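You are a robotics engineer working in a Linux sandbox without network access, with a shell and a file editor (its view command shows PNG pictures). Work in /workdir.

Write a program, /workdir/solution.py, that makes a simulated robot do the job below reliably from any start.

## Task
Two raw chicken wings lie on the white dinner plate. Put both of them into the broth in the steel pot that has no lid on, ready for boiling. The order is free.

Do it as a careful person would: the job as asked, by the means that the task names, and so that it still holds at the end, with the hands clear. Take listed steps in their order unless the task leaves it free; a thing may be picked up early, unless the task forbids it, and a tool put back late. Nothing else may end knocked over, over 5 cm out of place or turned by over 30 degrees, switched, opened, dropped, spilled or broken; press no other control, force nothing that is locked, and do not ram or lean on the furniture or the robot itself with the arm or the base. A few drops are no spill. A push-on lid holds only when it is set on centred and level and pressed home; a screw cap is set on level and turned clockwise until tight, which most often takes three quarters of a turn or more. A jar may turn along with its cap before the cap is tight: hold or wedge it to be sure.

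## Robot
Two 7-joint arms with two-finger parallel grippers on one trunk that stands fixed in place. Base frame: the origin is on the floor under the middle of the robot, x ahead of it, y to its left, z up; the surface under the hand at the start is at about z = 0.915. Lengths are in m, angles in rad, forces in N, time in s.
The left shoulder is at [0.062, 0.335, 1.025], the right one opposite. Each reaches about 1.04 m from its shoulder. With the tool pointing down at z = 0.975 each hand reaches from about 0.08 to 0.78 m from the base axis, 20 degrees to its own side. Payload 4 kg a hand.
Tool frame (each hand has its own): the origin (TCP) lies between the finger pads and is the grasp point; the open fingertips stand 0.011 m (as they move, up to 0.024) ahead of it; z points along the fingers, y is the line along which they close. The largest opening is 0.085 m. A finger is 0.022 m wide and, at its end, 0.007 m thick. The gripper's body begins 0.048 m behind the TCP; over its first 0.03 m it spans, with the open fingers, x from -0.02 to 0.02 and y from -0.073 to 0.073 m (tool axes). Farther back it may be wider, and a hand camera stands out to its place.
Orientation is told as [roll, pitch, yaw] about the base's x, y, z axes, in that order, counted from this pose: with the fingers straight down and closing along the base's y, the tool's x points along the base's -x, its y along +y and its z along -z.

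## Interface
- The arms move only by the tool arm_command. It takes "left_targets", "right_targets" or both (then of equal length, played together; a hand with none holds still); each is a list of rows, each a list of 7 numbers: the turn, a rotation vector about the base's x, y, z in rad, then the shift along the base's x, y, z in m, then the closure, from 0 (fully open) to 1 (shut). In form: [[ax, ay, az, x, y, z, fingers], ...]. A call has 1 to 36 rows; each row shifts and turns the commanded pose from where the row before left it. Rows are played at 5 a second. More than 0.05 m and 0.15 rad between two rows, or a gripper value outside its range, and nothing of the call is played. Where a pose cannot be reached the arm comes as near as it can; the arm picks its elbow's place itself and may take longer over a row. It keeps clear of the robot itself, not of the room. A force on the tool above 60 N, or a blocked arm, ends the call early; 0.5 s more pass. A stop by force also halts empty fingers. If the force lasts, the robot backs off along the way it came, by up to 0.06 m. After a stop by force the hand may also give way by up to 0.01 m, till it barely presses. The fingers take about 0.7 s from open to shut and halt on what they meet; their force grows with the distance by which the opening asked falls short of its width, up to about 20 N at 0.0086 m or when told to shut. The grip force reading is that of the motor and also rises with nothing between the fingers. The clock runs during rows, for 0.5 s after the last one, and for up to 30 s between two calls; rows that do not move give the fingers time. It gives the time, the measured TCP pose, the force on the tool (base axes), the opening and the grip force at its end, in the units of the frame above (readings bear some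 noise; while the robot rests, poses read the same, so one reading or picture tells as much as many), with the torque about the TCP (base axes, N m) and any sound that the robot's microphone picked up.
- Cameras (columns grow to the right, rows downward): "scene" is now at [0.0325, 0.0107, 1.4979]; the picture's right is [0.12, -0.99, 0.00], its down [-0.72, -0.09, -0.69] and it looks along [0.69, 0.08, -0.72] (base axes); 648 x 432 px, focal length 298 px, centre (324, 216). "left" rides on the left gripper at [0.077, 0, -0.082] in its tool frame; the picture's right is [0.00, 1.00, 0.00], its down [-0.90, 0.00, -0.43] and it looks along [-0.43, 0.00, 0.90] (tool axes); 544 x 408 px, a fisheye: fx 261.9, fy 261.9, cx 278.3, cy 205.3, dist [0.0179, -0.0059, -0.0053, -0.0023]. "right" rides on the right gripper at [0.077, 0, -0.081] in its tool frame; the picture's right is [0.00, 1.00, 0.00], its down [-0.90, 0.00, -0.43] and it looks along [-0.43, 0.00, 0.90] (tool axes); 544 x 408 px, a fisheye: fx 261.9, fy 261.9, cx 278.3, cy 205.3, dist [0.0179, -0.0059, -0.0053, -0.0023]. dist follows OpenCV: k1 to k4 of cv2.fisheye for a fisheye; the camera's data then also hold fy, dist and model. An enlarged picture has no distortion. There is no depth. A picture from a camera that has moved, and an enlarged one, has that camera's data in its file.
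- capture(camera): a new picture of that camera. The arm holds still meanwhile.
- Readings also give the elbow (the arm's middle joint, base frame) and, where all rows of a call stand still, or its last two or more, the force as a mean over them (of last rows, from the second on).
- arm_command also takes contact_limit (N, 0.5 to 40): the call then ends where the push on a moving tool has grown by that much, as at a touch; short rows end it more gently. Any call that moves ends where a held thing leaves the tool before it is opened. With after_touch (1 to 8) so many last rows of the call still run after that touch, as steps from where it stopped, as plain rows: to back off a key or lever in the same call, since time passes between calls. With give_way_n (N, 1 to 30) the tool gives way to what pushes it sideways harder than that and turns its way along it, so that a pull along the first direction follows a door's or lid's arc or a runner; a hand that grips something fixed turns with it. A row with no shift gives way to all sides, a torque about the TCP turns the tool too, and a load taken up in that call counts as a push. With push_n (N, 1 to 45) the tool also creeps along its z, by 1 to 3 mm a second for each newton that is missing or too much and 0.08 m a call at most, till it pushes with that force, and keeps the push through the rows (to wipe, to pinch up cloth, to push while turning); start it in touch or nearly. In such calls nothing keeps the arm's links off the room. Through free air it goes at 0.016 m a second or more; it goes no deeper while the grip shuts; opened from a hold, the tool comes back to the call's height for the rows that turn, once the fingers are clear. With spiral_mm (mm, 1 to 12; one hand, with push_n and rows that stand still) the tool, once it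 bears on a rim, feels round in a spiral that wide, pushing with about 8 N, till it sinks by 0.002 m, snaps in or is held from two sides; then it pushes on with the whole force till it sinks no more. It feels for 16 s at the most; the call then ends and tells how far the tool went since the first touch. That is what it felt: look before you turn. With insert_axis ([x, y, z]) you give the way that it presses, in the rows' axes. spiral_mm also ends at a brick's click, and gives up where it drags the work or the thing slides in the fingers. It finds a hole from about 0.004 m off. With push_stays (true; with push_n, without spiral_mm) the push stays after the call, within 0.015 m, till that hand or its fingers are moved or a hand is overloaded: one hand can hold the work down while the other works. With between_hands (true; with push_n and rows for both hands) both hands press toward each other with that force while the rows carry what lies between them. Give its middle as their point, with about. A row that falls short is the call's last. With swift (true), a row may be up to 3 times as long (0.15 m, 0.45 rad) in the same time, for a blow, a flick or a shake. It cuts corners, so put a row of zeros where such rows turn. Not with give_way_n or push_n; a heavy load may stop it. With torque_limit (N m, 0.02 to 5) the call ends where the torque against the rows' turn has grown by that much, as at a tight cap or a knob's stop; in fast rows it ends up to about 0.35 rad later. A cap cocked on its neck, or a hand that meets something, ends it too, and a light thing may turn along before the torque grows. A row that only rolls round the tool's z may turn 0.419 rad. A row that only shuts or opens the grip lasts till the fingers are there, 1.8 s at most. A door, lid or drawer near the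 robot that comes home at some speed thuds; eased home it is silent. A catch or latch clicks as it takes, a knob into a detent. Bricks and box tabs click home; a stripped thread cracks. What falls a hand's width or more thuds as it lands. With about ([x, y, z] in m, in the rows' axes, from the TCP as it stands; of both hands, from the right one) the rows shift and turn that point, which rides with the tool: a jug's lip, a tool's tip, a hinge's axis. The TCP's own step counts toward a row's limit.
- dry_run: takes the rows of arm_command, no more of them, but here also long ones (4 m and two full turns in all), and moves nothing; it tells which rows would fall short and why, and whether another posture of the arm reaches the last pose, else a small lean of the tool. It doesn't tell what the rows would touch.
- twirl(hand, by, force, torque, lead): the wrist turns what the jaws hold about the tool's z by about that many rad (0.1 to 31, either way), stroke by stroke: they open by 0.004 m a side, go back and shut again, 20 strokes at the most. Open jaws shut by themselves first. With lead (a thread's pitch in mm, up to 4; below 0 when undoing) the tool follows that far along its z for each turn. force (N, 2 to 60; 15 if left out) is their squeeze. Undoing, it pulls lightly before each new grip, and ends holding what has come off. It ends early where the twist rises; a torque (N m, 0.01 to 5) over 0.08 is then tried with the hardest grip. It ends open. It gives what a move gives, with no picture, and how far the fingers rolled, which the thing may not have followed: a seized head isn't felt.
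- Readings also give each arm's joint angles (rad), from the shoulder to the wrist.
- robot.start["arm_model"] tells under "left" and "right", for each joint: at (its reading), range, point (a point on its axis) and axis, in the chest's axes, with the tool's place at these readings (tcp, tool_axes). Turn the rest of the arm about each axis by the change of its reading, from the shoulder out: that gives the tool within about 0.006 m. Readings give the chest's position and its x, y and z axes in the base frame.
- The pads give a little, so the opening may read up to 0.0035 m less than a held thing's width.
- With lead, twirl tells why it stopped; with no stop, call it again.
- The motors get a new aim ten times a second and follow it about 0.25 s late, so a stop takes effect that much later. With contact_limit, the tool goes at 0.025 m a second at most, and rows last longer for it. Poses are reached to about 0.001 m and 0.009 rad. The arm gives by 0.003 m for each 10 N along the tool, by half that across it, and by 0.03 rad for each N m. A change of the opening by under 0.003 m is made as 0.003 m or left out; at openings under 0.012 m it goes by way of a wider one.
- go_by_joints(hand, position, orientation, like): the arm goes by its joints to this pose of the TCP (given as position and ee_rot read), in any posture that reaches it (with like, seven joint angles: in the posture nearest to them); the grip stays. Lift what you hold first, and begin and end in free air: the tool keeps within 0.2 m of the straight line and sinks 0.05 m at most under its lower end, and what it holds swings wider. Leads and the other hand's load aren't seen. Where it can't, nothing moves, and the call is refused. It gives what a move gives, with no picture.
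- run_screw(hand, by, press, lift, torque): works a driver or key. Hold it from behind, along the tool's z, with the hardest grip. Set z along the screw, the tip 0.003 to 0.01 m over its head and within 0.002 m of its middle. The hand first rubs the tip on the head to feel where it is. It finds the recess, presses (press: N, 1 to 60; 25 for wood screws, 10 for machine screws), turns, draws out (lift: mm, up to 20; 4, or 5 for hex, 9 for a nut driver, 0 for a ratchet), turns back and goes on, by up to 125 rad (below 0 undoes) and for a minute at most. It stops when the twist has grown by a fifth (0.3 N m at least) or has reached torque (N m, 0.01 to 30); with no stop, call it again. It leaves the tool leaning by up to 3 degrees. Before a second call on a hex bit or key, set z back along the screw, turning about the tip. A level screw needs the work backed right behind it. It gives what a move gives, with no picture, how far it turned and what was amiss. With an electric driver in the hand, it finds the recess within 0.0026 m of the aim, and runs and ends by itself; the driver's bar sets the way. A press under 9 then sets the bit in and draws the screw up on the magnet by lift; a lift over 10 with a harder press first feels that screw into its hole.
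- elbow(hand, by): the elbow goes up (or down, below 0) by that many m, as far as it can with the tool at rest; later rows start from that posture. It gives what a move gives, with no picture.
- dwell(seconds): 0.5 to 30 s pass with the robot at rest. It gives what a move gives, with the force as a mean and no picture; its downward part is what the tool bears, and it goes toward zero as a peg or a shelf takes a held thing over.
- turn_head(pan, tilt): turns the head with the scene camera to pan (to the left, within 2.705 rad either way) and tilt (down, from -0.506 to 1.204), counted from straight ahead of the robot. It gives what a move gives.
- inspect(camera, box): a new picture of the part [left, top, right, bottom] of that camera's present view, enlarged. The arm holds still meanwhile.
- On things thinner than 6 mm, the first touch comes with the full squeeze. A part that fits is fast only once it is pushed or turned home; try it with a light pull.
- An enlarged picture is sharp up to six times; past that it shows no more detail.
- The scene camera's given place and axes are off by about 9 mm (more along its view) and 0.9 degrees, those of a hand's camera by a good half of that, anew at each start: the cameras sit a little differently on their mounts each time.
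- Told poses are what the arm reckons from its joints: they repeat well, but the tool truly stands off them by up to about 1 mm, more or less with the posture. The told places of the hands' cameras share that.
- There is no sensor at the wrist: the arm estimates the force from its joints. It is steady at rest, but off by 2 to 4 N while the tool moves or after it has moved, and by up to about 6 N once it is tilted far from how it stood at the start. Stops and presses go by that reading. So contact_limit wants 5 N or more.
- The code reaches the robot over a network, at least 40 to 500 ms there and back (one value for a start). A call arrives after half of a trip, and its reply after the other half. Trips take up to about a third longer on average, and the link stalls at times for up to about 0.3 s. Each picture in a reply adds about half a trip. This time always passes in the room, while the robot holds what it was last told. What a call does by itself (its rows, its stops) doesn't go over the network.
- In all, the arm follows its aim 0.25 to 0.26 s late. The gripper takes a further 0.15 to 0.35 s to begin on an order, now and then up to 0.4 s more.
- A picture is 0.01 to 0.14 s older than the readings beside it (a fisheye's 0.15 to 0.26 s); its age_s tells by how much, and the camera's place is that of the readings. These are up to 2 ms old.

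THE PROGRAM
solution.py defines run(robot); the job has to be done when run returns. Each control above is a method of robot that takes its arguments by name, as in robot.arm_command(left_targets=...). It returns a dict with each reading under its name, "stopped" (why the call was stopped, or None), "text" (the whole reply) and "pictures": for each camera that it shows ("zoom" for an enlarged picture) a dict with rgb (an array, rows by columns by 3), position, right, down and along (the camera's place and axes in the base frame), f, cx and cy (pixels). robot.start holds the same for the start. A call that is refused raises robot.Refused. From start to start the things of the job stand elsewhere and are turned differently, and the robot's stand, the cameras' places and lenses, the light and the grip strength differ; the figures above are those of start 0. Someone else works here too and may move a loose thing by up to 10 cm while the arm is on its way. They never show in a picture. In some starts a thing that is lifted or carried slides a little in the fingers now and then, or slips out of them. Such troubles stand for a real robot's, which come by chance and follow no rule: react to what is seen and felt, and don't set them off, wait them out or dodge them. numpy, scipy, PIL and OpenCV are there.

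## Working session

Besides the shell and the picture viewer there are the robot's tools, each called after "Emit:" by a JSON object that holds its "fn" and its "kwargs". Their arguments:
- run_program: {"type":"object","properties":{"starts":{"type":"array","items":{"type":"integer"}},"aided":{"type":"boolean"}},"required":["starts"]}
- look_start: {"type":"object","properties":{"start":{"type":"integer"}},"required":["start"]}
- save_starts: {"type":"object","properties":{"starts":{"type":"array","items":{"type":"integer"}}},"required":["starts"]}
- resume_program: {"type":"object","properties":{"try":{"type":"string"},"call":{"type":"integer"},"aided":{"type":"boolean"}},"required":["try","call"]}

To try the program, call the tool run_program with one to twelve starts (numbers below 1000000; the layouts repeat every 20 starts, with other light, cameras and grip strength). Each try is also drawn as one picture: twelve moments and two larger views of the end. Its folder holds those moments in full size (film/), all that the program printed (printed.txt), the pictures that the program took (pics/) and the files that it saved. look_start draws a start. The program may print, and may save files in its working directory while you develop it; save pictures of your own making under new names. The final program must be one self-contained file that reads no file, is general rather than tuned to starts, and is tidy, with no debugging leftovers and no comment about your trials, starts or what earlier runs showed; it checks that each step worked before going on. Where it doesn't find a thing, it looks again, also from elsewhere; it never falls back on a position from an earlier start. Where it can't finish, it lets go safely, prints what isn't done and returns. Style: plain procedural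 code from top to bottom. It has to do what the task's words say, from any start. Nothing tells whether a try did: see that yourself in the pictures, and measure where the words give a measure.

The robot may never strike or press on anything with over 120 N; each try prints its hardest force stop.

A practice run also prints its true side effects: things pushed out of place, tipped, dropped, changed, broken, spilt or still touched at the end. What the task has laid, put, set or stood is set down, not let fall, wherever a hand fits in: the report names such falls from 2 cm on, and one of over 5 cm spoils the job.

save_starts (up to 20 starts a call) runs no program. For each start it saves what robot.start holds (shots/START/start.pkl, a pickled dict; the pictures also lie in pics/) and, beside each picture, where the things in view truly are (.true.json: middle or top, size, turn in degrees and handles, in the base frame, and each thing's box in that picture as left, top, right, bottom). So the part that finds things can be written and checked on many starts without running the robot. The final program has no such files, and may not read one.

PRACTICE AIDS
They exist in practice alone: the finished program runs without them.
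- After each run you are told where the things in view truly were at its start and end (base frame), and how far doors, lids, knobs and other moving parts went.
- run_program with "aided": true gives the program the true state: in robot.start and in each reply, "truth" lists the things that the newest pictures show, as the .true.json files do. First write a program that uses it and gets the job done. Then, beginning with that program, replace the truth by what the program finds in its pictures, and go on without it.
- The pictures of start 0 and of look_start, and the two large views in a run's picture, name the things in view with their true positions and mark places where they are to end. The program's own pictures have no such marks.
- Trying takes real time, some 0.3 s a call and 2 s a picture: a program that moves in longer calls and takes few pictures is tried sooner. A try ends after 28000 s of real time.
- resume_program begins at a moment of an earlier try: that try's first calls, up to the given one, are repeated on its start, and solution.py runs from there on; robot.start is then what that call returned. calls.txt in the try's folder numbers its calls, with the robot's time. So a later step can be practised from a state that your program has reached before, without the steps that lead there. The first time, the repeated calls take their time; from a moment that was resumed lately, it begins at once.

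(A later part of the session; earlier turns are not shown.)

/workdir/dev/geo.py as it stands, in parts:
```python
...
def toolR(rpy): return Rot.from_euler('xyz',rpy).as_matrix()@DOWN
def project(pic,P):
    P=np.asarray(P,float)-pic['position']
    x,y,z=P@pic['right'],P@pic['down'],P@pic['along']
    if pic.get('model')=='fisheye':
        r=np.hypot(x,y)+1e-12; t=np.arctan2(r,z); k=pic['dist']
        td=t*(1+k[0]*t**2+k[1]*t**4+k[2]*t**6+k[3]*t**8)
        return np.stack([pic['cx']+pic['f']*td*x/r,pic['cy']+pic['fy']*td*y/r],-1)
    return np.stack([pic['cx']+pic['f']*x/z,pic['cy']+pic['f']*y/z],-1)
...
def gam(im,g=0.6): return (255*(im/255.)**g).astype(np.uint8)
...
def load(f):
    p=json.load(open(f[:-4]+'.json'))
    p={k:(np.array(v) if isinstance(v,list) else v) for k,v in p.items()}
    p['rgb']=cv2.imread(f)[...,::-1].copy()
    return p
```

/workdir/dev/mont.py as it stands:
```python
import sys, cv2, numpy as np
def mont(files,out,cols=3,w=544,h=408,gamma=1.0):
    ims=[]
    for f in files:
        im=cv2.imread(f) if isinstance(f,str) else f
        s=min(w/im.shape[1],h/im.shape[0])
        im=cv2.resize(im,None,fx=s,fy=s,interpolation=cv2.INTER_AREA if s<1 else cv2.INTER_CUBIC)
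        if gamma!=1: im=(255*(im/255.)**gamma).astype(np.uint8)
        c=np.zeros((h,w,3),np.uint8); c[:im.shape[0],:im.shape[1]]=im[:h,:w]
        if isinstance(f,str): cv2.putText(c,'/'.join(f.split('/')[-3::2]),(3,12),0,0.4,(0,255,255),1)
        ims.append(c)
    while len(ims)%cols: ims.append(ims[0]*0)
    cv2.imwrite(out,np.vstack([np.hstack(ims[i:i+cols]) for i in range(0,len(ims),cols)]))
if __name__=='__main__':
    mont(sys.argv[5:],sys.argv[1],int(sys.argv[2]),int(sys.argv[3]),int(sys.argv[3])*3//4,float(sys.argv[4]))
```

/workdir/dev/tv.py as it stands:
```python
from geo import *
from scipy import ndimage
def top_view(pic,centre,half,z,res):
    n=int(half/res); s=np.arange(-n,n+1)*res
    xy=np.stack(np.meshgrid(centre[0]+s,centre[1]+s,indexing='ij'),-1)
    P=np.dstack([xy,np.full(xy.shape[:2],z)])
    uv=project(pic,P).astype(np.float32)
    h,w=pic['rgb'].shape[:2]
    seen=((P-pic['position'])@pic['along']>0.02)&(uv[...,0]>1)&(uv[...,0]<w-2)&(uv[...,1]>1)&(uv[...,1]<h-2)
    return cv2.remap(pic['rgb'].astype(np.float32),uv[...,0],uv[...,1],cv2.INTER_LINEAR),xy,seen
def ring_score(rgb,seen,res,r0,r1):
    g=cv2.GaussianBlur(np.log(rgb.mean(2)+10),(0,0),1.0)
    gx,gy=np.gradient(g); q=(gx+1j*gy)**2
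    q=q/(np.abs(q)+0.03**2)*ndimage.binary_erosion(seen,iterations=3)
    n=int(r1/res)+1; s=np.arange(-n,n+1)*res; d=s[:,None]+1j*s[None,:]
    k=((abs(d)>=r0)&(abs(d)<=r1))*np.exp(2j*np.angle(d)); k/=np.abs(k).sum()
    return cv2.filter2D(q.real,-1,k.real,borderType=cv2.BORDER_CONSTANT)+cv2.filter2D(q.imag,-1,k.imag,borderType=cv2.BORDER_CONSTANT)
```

```bash
cd /workdir; ls runs/006_start15/pics/*.png | tr '\n' ' '; python3 - <<'EOF'
import sys,pickle; sys.path.insert(0,'dev')
from mont import mont
import glob
ims=[sorted(glob.glob('runs/006_start3/pics/*scene.png'))[-1]]
L=pickle.load(open('runs/006_start15/log.pkl','rb')); print([l[0] for l in L])
ims+=[L[i][1]['rgb'][...,::-1].copy() for i in (1,2,3,4,5,7,8,11)]
L=pickle.load(open('runs/006_start17/log.pkl','rb'))
ims+=[L[i][1]['rgb'][...,::-1].copy() for i in (5,7,-2)]
mont(ims,'pics/a.png',4,440,330)
EOF
```

```text
runs/006_start15/pics/000_left.png runs/006_start15/pics/000_right.png runs/006_start15/pics/000_scene.png runs/006_start15/pics/005_scene.png runs/006_start15/pics/008_scene.png runs/006_start15/pics/010_left.png runs/006_start15/pics/013_left.png runs/006_start15/pics/015_left.png runs/006_start15/pics/016_zoom.png runs/006_start15/pics/018_left.png runs/006_start15/pics/021_left.png runs/006_start15/pics/023_left.png runs/006_start15/pics/025_left.png runs/006_start15/pics/029_left.png runs/006_start15/pics/032_left.png runs/006_start15/pics/037_left.png runs/006_start15/pics/043_left.png runs/006_start15/pics/046_left.png runs/006_start15/pics/048_left.png runs/006_start15/pics/050_left.png runs/006_start15/pics/053_left.png runs/006_start15/pics/057_left.png runs/006_start15/pics/059_left.png runs/006_start15/pics/065_left.png runs/006_start15/pics/071_left.png runs/006_start15/pics/073_left.png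 ['scene', 'scene2', 'pot', 'plate', 'cal', 'calzoom', 'wings', 'near', 'low', 'down', 'lift', 'over', 'floor', 'inpot', 'wings', 'near', 'low', 'down', 'lift', 'over', 'floor', 'inpot', 'end']
```

View /workdir/pics/a.png

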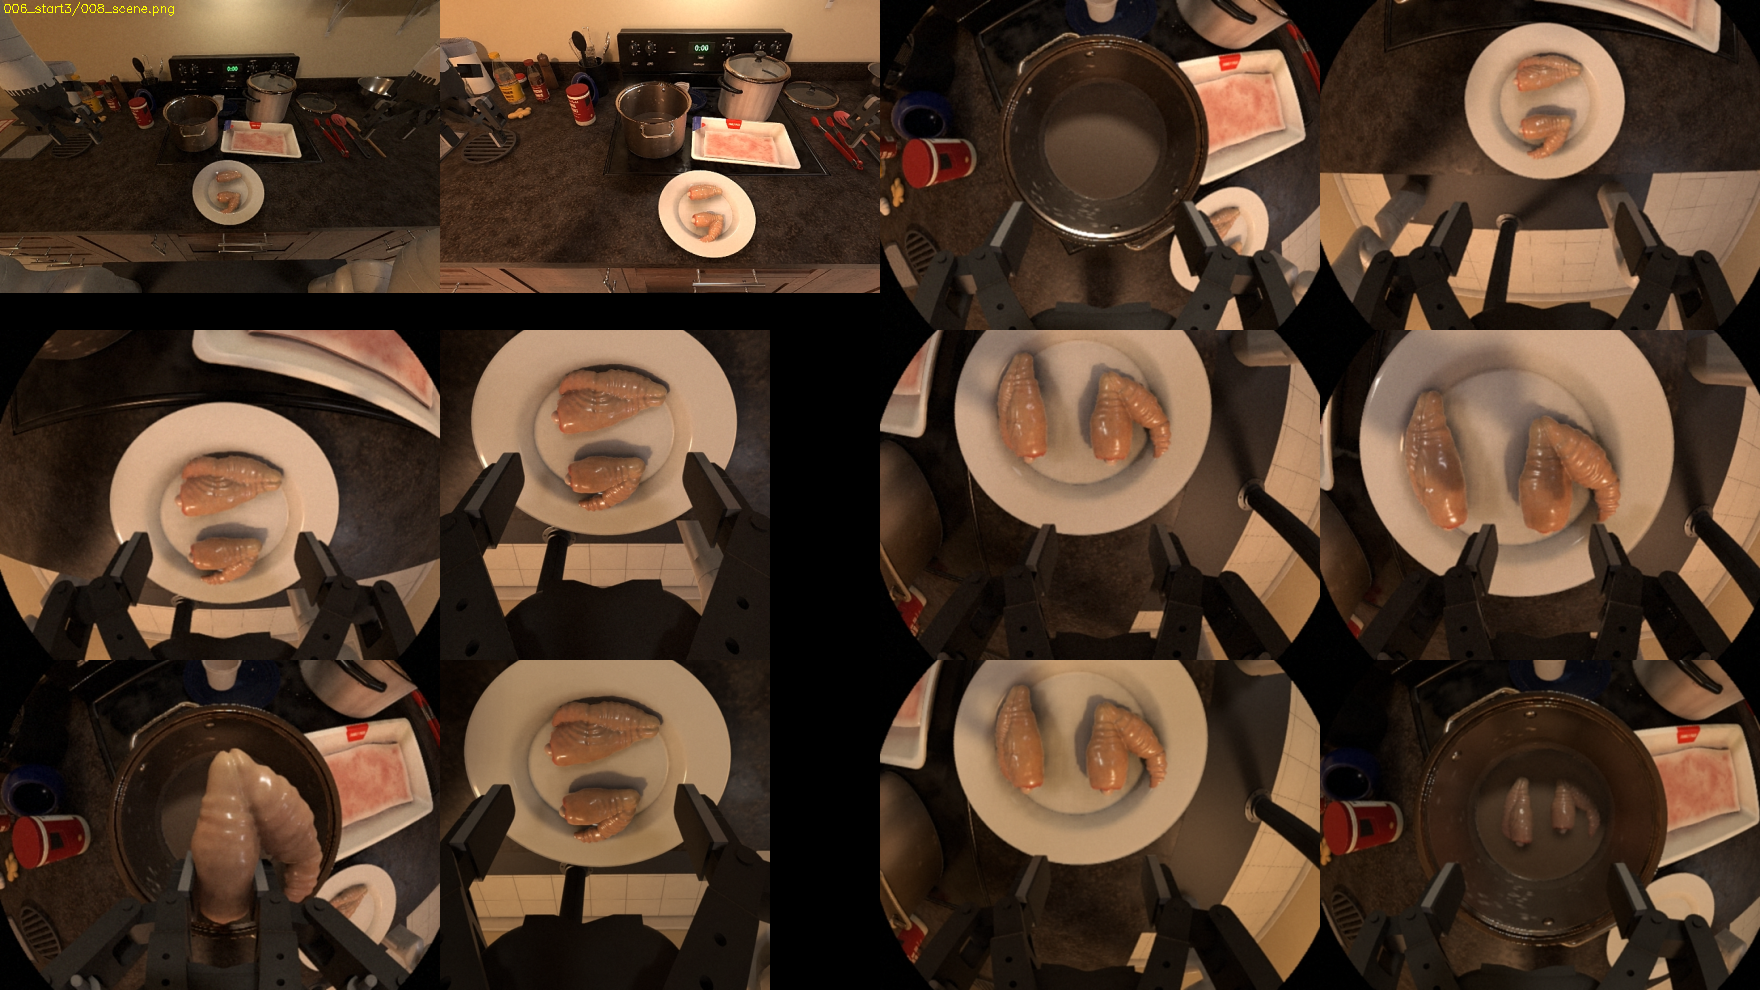

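```bash
cd /workdir; cat > dev/t5.py <<'EOF'
import pickle,sys,glob; sys.path.insert(0,'dev')
from tv import *
from mont import mont
def axes(pic): return np.array([pic['right'],pic['down'],pic['along']])
def calib(pic,st,hand='left',TIP=0.011):
    R=toolR(st[hand+'_ee_rot']); p=np.array(st[hand+'_position']); h=st[hand+'_opening']/2
    t=np.linspace(0.1,0.9,7)[:,None]
    E=[((0.011,h,TIP),(-0.011,h,TIP),(0,0,0.001)),((0.011,h,TIP),(0.011,h+0.007,TIP),(0,0,0.001)),((0.011,h+0.007,TIP),(0.011,h+0.007,TIP-0.012),(0,0.0007,0))]
    pts=np.concatenate([np.array(a)*(1-t)+np.array(b)*t for a,b,n in E]); nn=np.concatenate([np.tile(n,(7,1)) for a,b,n in E])
    pts=np.r_[pts,pts*[1,-1,1]]; nn=np.r_[nn,nn*[1,-1,1]]
    g=cv2.GaussianBlur(pic['rgb'].astype(np.float32).mean(2),(0,0),0.8)
    best=np.zeros(3)
    for step,n in((0.001,16),(0.00025,6)):
        S=best+(np.indices([2*n+1]*3).reshape(3,-1).T-n)*step
        def val(P):
            uv=project(pic,p+P@R.T-(S@axes(pic))[:,None]); return ndimage.map_coordinates(g,[uv[...,1],uv[...,0]],order=1)
        o,i=val(pts+nn),val(pts-nn)
        sc=((o-i)/(o+i+10)).mean(1); best=S[sc.argmax()]
    return best,sc.max(),pts@R.T+p
def fit(pic,c,z,r0,r1):
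    rgb,xy,seen=top_view(pic,c,0.2,z,0.001)
    sc=ring_score(rgb,seen,0.001,r0,r1); k=np.unravel_index(sc.argmax(),sc.shape)
    return np.round((xy[k]-c)*1000),round(float(sc.max()),2)
ims=[]
for f in sorted(glob.glob('runs/006*/log.pkl')):
    L=pickle.load(open(f,'rb'))
    T={o['name']:o for l in L for o in l[3]}
    sh,sc,P=calib(L[4][1],L[4][2]); sh2,sc2,_=calib(L[5][1],L[5][2])
    print(f,np.round(sh*1000,1),round(sc,2),np.round(sh2*1000,1),round(sc2,2))
    pic=dict(L[4][1]); pic['position']=pic['position']+sh@axes(pic)
    im=cv2.resize(pic['rgb'][230:310,150:410,::-1],None,fx=3,fy=3,interpolation=cv2.INTER_CUBIC)
    for u,v in project(pic,P): cv2.circle(im,(int((u-150+.5)*3),int((v-230+.5)*3)),1,(0,255,0),-1)
    ims.append(im)
    for tag in('plate','cal','near','pot','over','inpot'):
        l=[x for x in L if x[0]==tag][0]; pic=dict(l[1]); q=dict(pic); q['position']=q['position']+sh@axes(q)
        a=(np.array(T['stock pot']['centre'][:2]),1.09,0.114,0.129) if tag in('pot','over','inpot') else (np.array(T['dinner plate']['centre'][:2]),0.939,0.130,0.138)
        print('   ',tag,*fit(pic,*a),*fit(q,*a),end='')
    print()
mont(ims,'pics/a.png',2,780,240)
EOF
python3 dev/t5.py
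```

```text
runs/006_start1/log.pkl [-1.5 -5.2  7. ] 0.34 [-1.8 -5.2  7. ] 0.36
    plate [-6. -4.] 0.39 [1. 0.] 0.71    cal [3. 1.] 0.26 [1. 0.] 0.49    near [8. 6.] 0.26 [ 2. -2.] 0.46    pot [-4. -3.] 0.69 [2. 0.] 0.61    over [-6. -3.] 0.54 [ 2. -1.] 0.51    inpot [-1. -4.] 0.48 [3. 0.] 0.46
runs/006_start15/log.pkl [ 2.5 -1.  -1. ] 0.32 [ 2.3 -1.  -1.2] 0.37
    plate [2. 3.] 0.8 [3. 0.] 0.79    cal [1. 2.] 0.61 [2. 0.] 0.61    near [ 2. -1.] 0.5 [ 0. -3.] 0.49    pot [4. 1.] 0.51 [ 3. -2.] 0.53    over [2. 0.] 0.47 [ 2. -3.] 0.48    inpot [3. 2.] 0.42 [ 3. -1.] 0.44
runs/006_start17/log.pkl [ 7.  -0.5 -1. ] 0.31 [ 6.8 -1.  -1.8] 0.37
    plate [2. 9.] 0.81 [3. 2.] 0.79    cal [2. 8.] 0.63 [3. 1.] 0.63    near [6. 1.] 0.53 [ 0. -1.] 0.52    pot [5. 6.] 0.51 [ 3. -1.] 0.52    over [3. 7.] 0.42 [1. 0.] 0.43    inpot [3. 7.] 0.41 [2. 0.] 0.44
runs/006_start19/log.pkl [2.3 4.8 1.5] 0.31 [1.8 4.2 1.8] 0.35
    plate [3. 3.] 0.7 [-3.  0.] 0.67    cal [4. 2.] 0.48 [-1.  0.] 0.44    near [ 4. -3.] 0.45 [1. 2.] 0.43    pot [ 5. -1.] 0.58 [ 0. -1.] 0.56    over [ 5. -2.] 0.49 [ 0. -2.] 0.48    inpot [ 5. -1.] 0.48 [-1. -1.] 0.46
runs/006_start4/log.pkl [-2.3  5.  -5. ] 0.24 [-2.8  5.2 -5.2] 0.3
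    plate [ 6. -1.] 0.76 [2. 1.] 0.83    cal [ 7. -1.] 0.38 [2. 0.] 0.63    near [ 1. -7.] 0.42 [4. 0.] 0.52    pot [13. -9.] 0.4 [ 4. -1.] 0.49    over [ 6. -1.] 0.32 [4. 0.] 0.41    inpot [4. 1.] 0.34 [3. 1.] 0.43
```

View /workdir/pics/a.png

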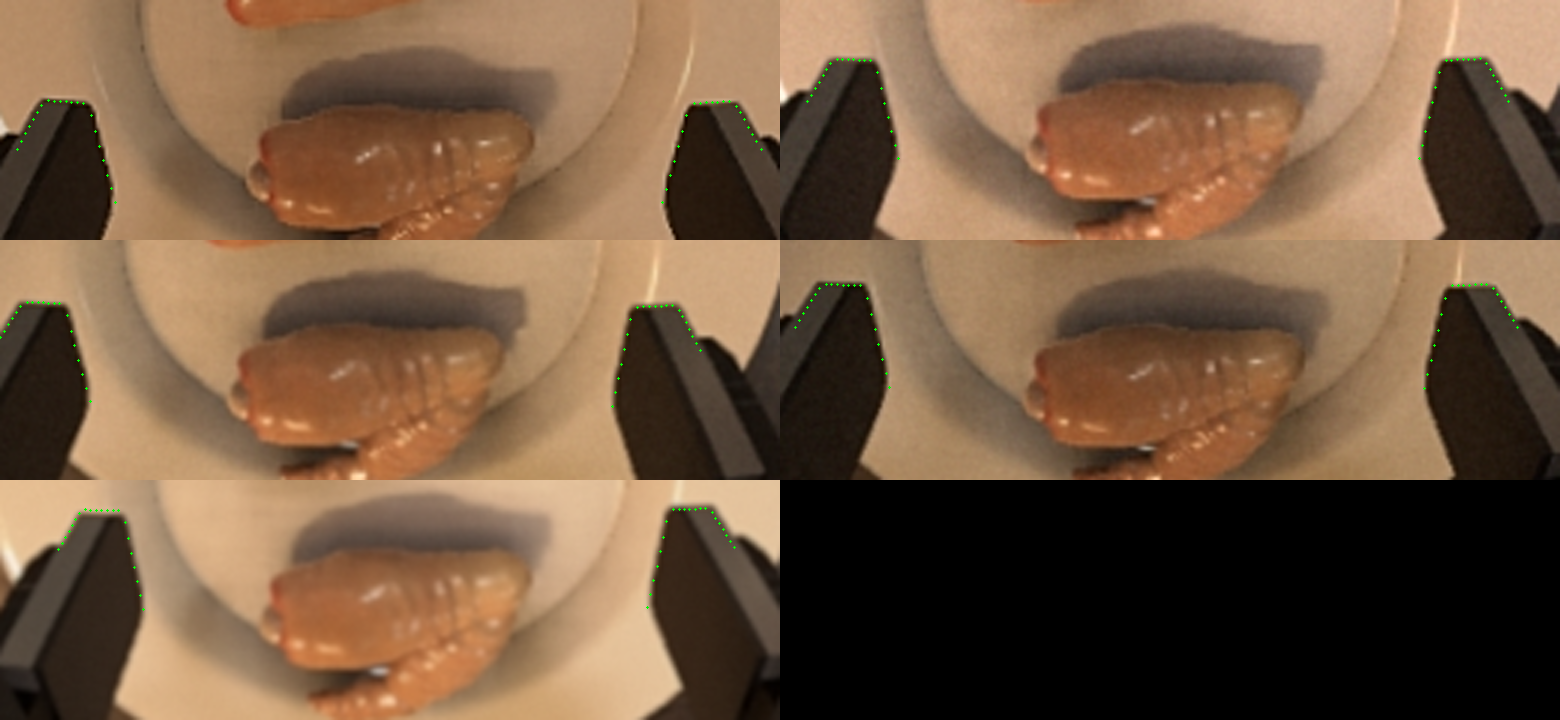

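```bash
cd /workdir; cat > dev/t6.py <<'EOF'
import pickle,sys,glob; sys.path.insert(0,'dev')
from tv import *
from mont import mont
ims=[]
jet=lambda a,lo,hi: cv2.applyColorMap(np.clip((a[::-1,::-1]-lo)/(hi-lo)*255,0,255).astype(np.uint8),cv2.COLORMAP_JET)
for f in sorted(glob.glob('runs/006*/log.pkl')):
    L=pickle.load(open(f,'rb'))
    T={o['name']:o for l in L for o in l[3]}
    c=np.array(T['dinner plate']['centre'][:2]); pc=np.array(T['stock pot']['centre'][:2])
    rgb,xy,seen=top_view(L[3][1],c,0.14,0.94,0.001); d=np.linalg.norm(xy-c,axis=2)
    white=np.median(rgb[(d>0.095)&(d<0.12)],0); print(white)
    for l,cc in((L[7],c),(L[-2],pc)):
        rgb,xy,seen=top_view(l[1],cc,0.15,0.938,0.001)
        G=np.log(cv2.GaussianBlur(rgb,(0,0),1.2 if cc is c else 2)+3)-np.log(white+3)
        ims+=[gam(rgb[::-1,::-1,::-1],0.8 if cc is c else 0.6),jet(G[...,0]-G[...,1],-0.1,0.4),jet(G[...,1]-G[...,2],-0.1,0.4)]
        if cc is not c: ims+=[jet(G[...,0],-1.6,0)]
mont(ims,'pics/a.png',7,250,250)
EOF
python3 dev/t6.py
```

```text
[185.53906 145.75    109.69385]
[213.97363 172.06445 138.78418]
[186.3125  149.99121 112.50391]
[173.96875 141.01172 106.48047]
[228.08789 190.92773 150.     ]
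```

View /workdir/pics/a.png

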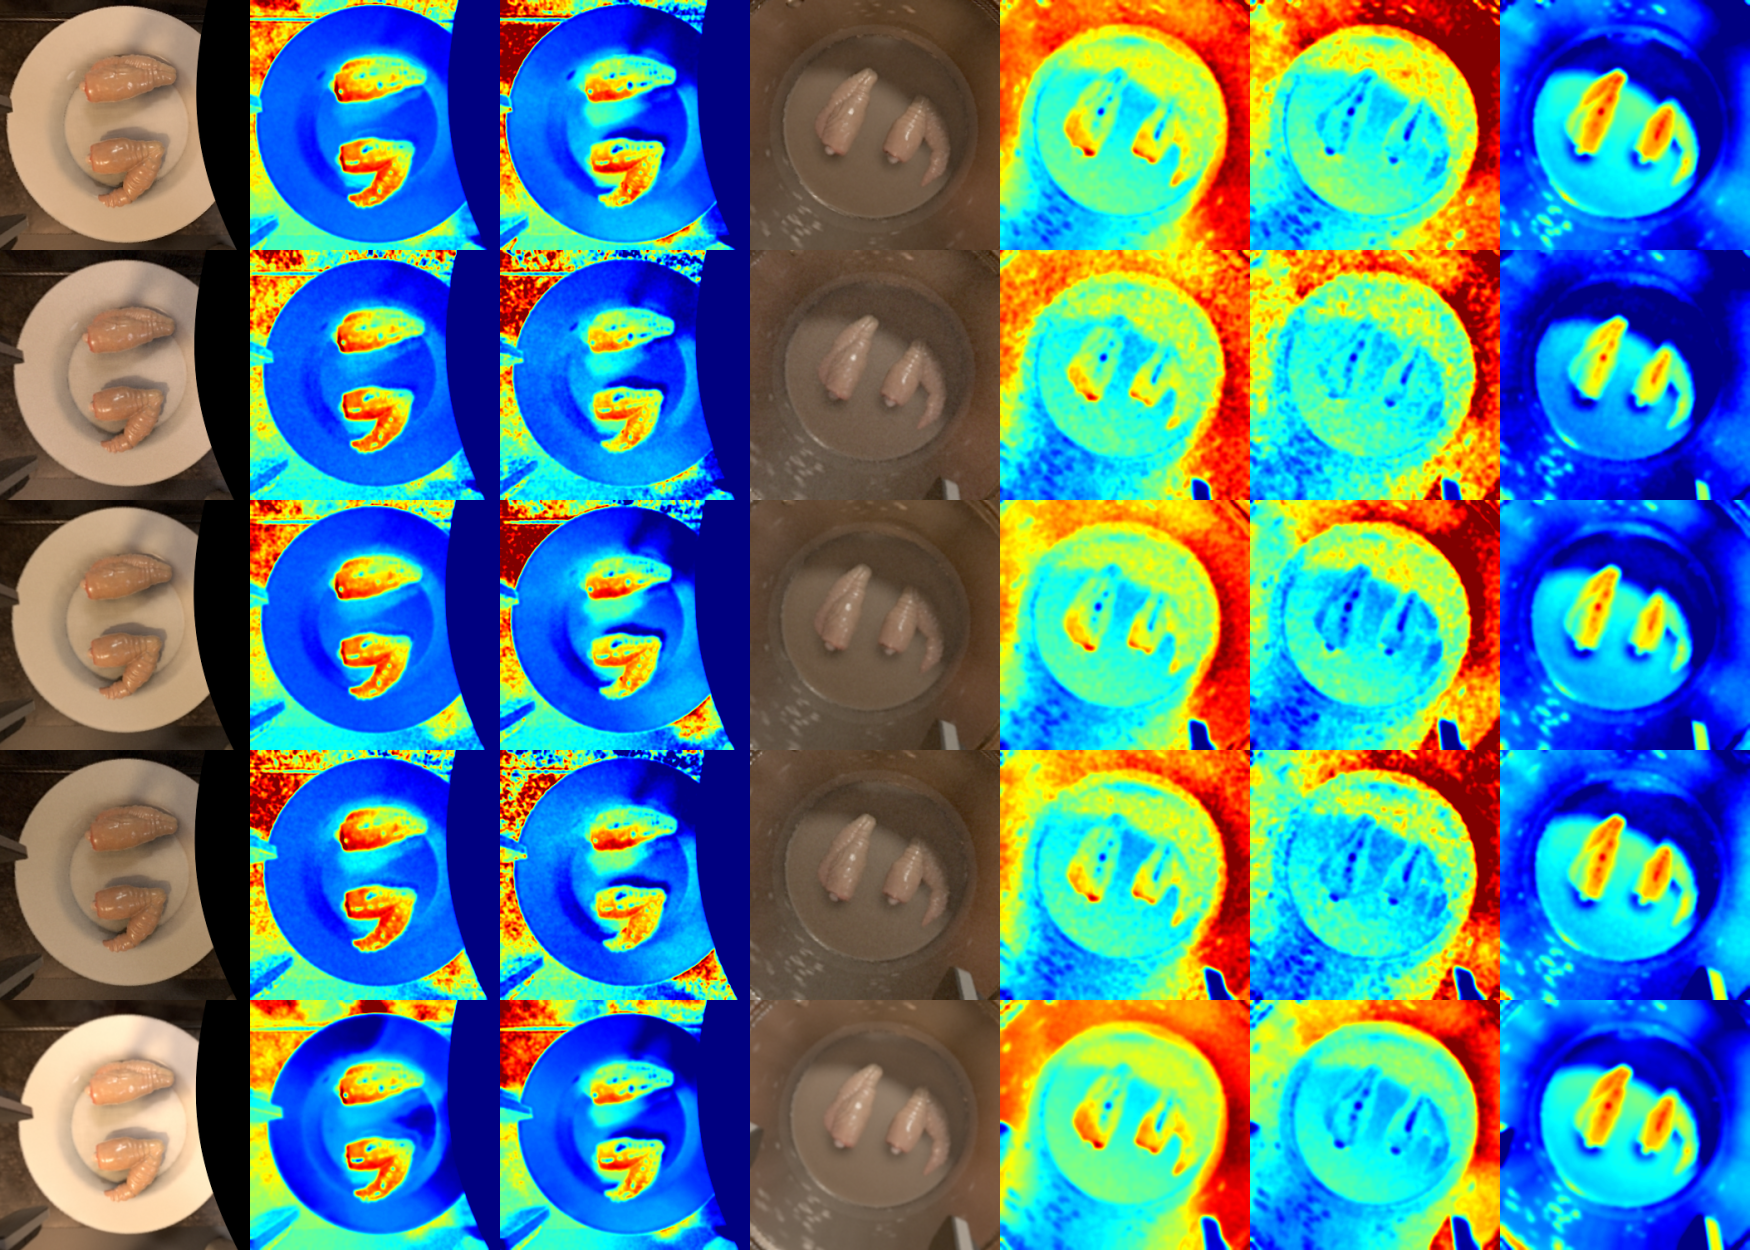

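```bash
cd /workdir; cat > dev/t6.py <<'EOF'
import pickle,sys,glob; sys.path.insert(0,'dev')
from tv import *
from mont import mont
ims=[]
jet=lambda a,lo,hi: cv2.applyColorMap(np.clip((a[::-1,::-1]-lo)/(hi-lo)*255,0,255).astype(np.uint8),cv2.COLORMAP_JET)
for f in sorted(glob.glob('runs/006*/log.pkl')):
    L=pickle.load(open(f,'rb'))
    T={o['name']:o for l in L for o in l[3]}
    pc=np.array(T['stock pot']['centre'][:2])
    for l in (L[2],L[-2]):
        rgb,xy,seen=top_view(l[1],pc,0.14,0.938,0.002); d=np.linalg.norm(xy-pc,axis=2)
        G=np.log(cv2.GaussianBlur(rgb,(0,0),1.3)+3)
        pink=G[...,0]-2*G[...,1]+G[...,2]; pink-=np.percentile(pink[d<0.1],35)
        th=cv2.morphologyEx(G[...,0],cv2.MORPH_TOPHAT,cv2.getStructuringElement(cv2.MORPH_ELLIPSE,(31,31)))
        ims+=[gam(rgb[::-1,::-1,::-1],0.6),jet(pink,-0.05,0.15),jet(th,0,0.5),jet((th+4*pink)*(d<0.108),0,0.8)]
mont(ims,'pics/a.png',8,200,200)
EOF
python3 dev/t6.py
```

```text
(no output)
```

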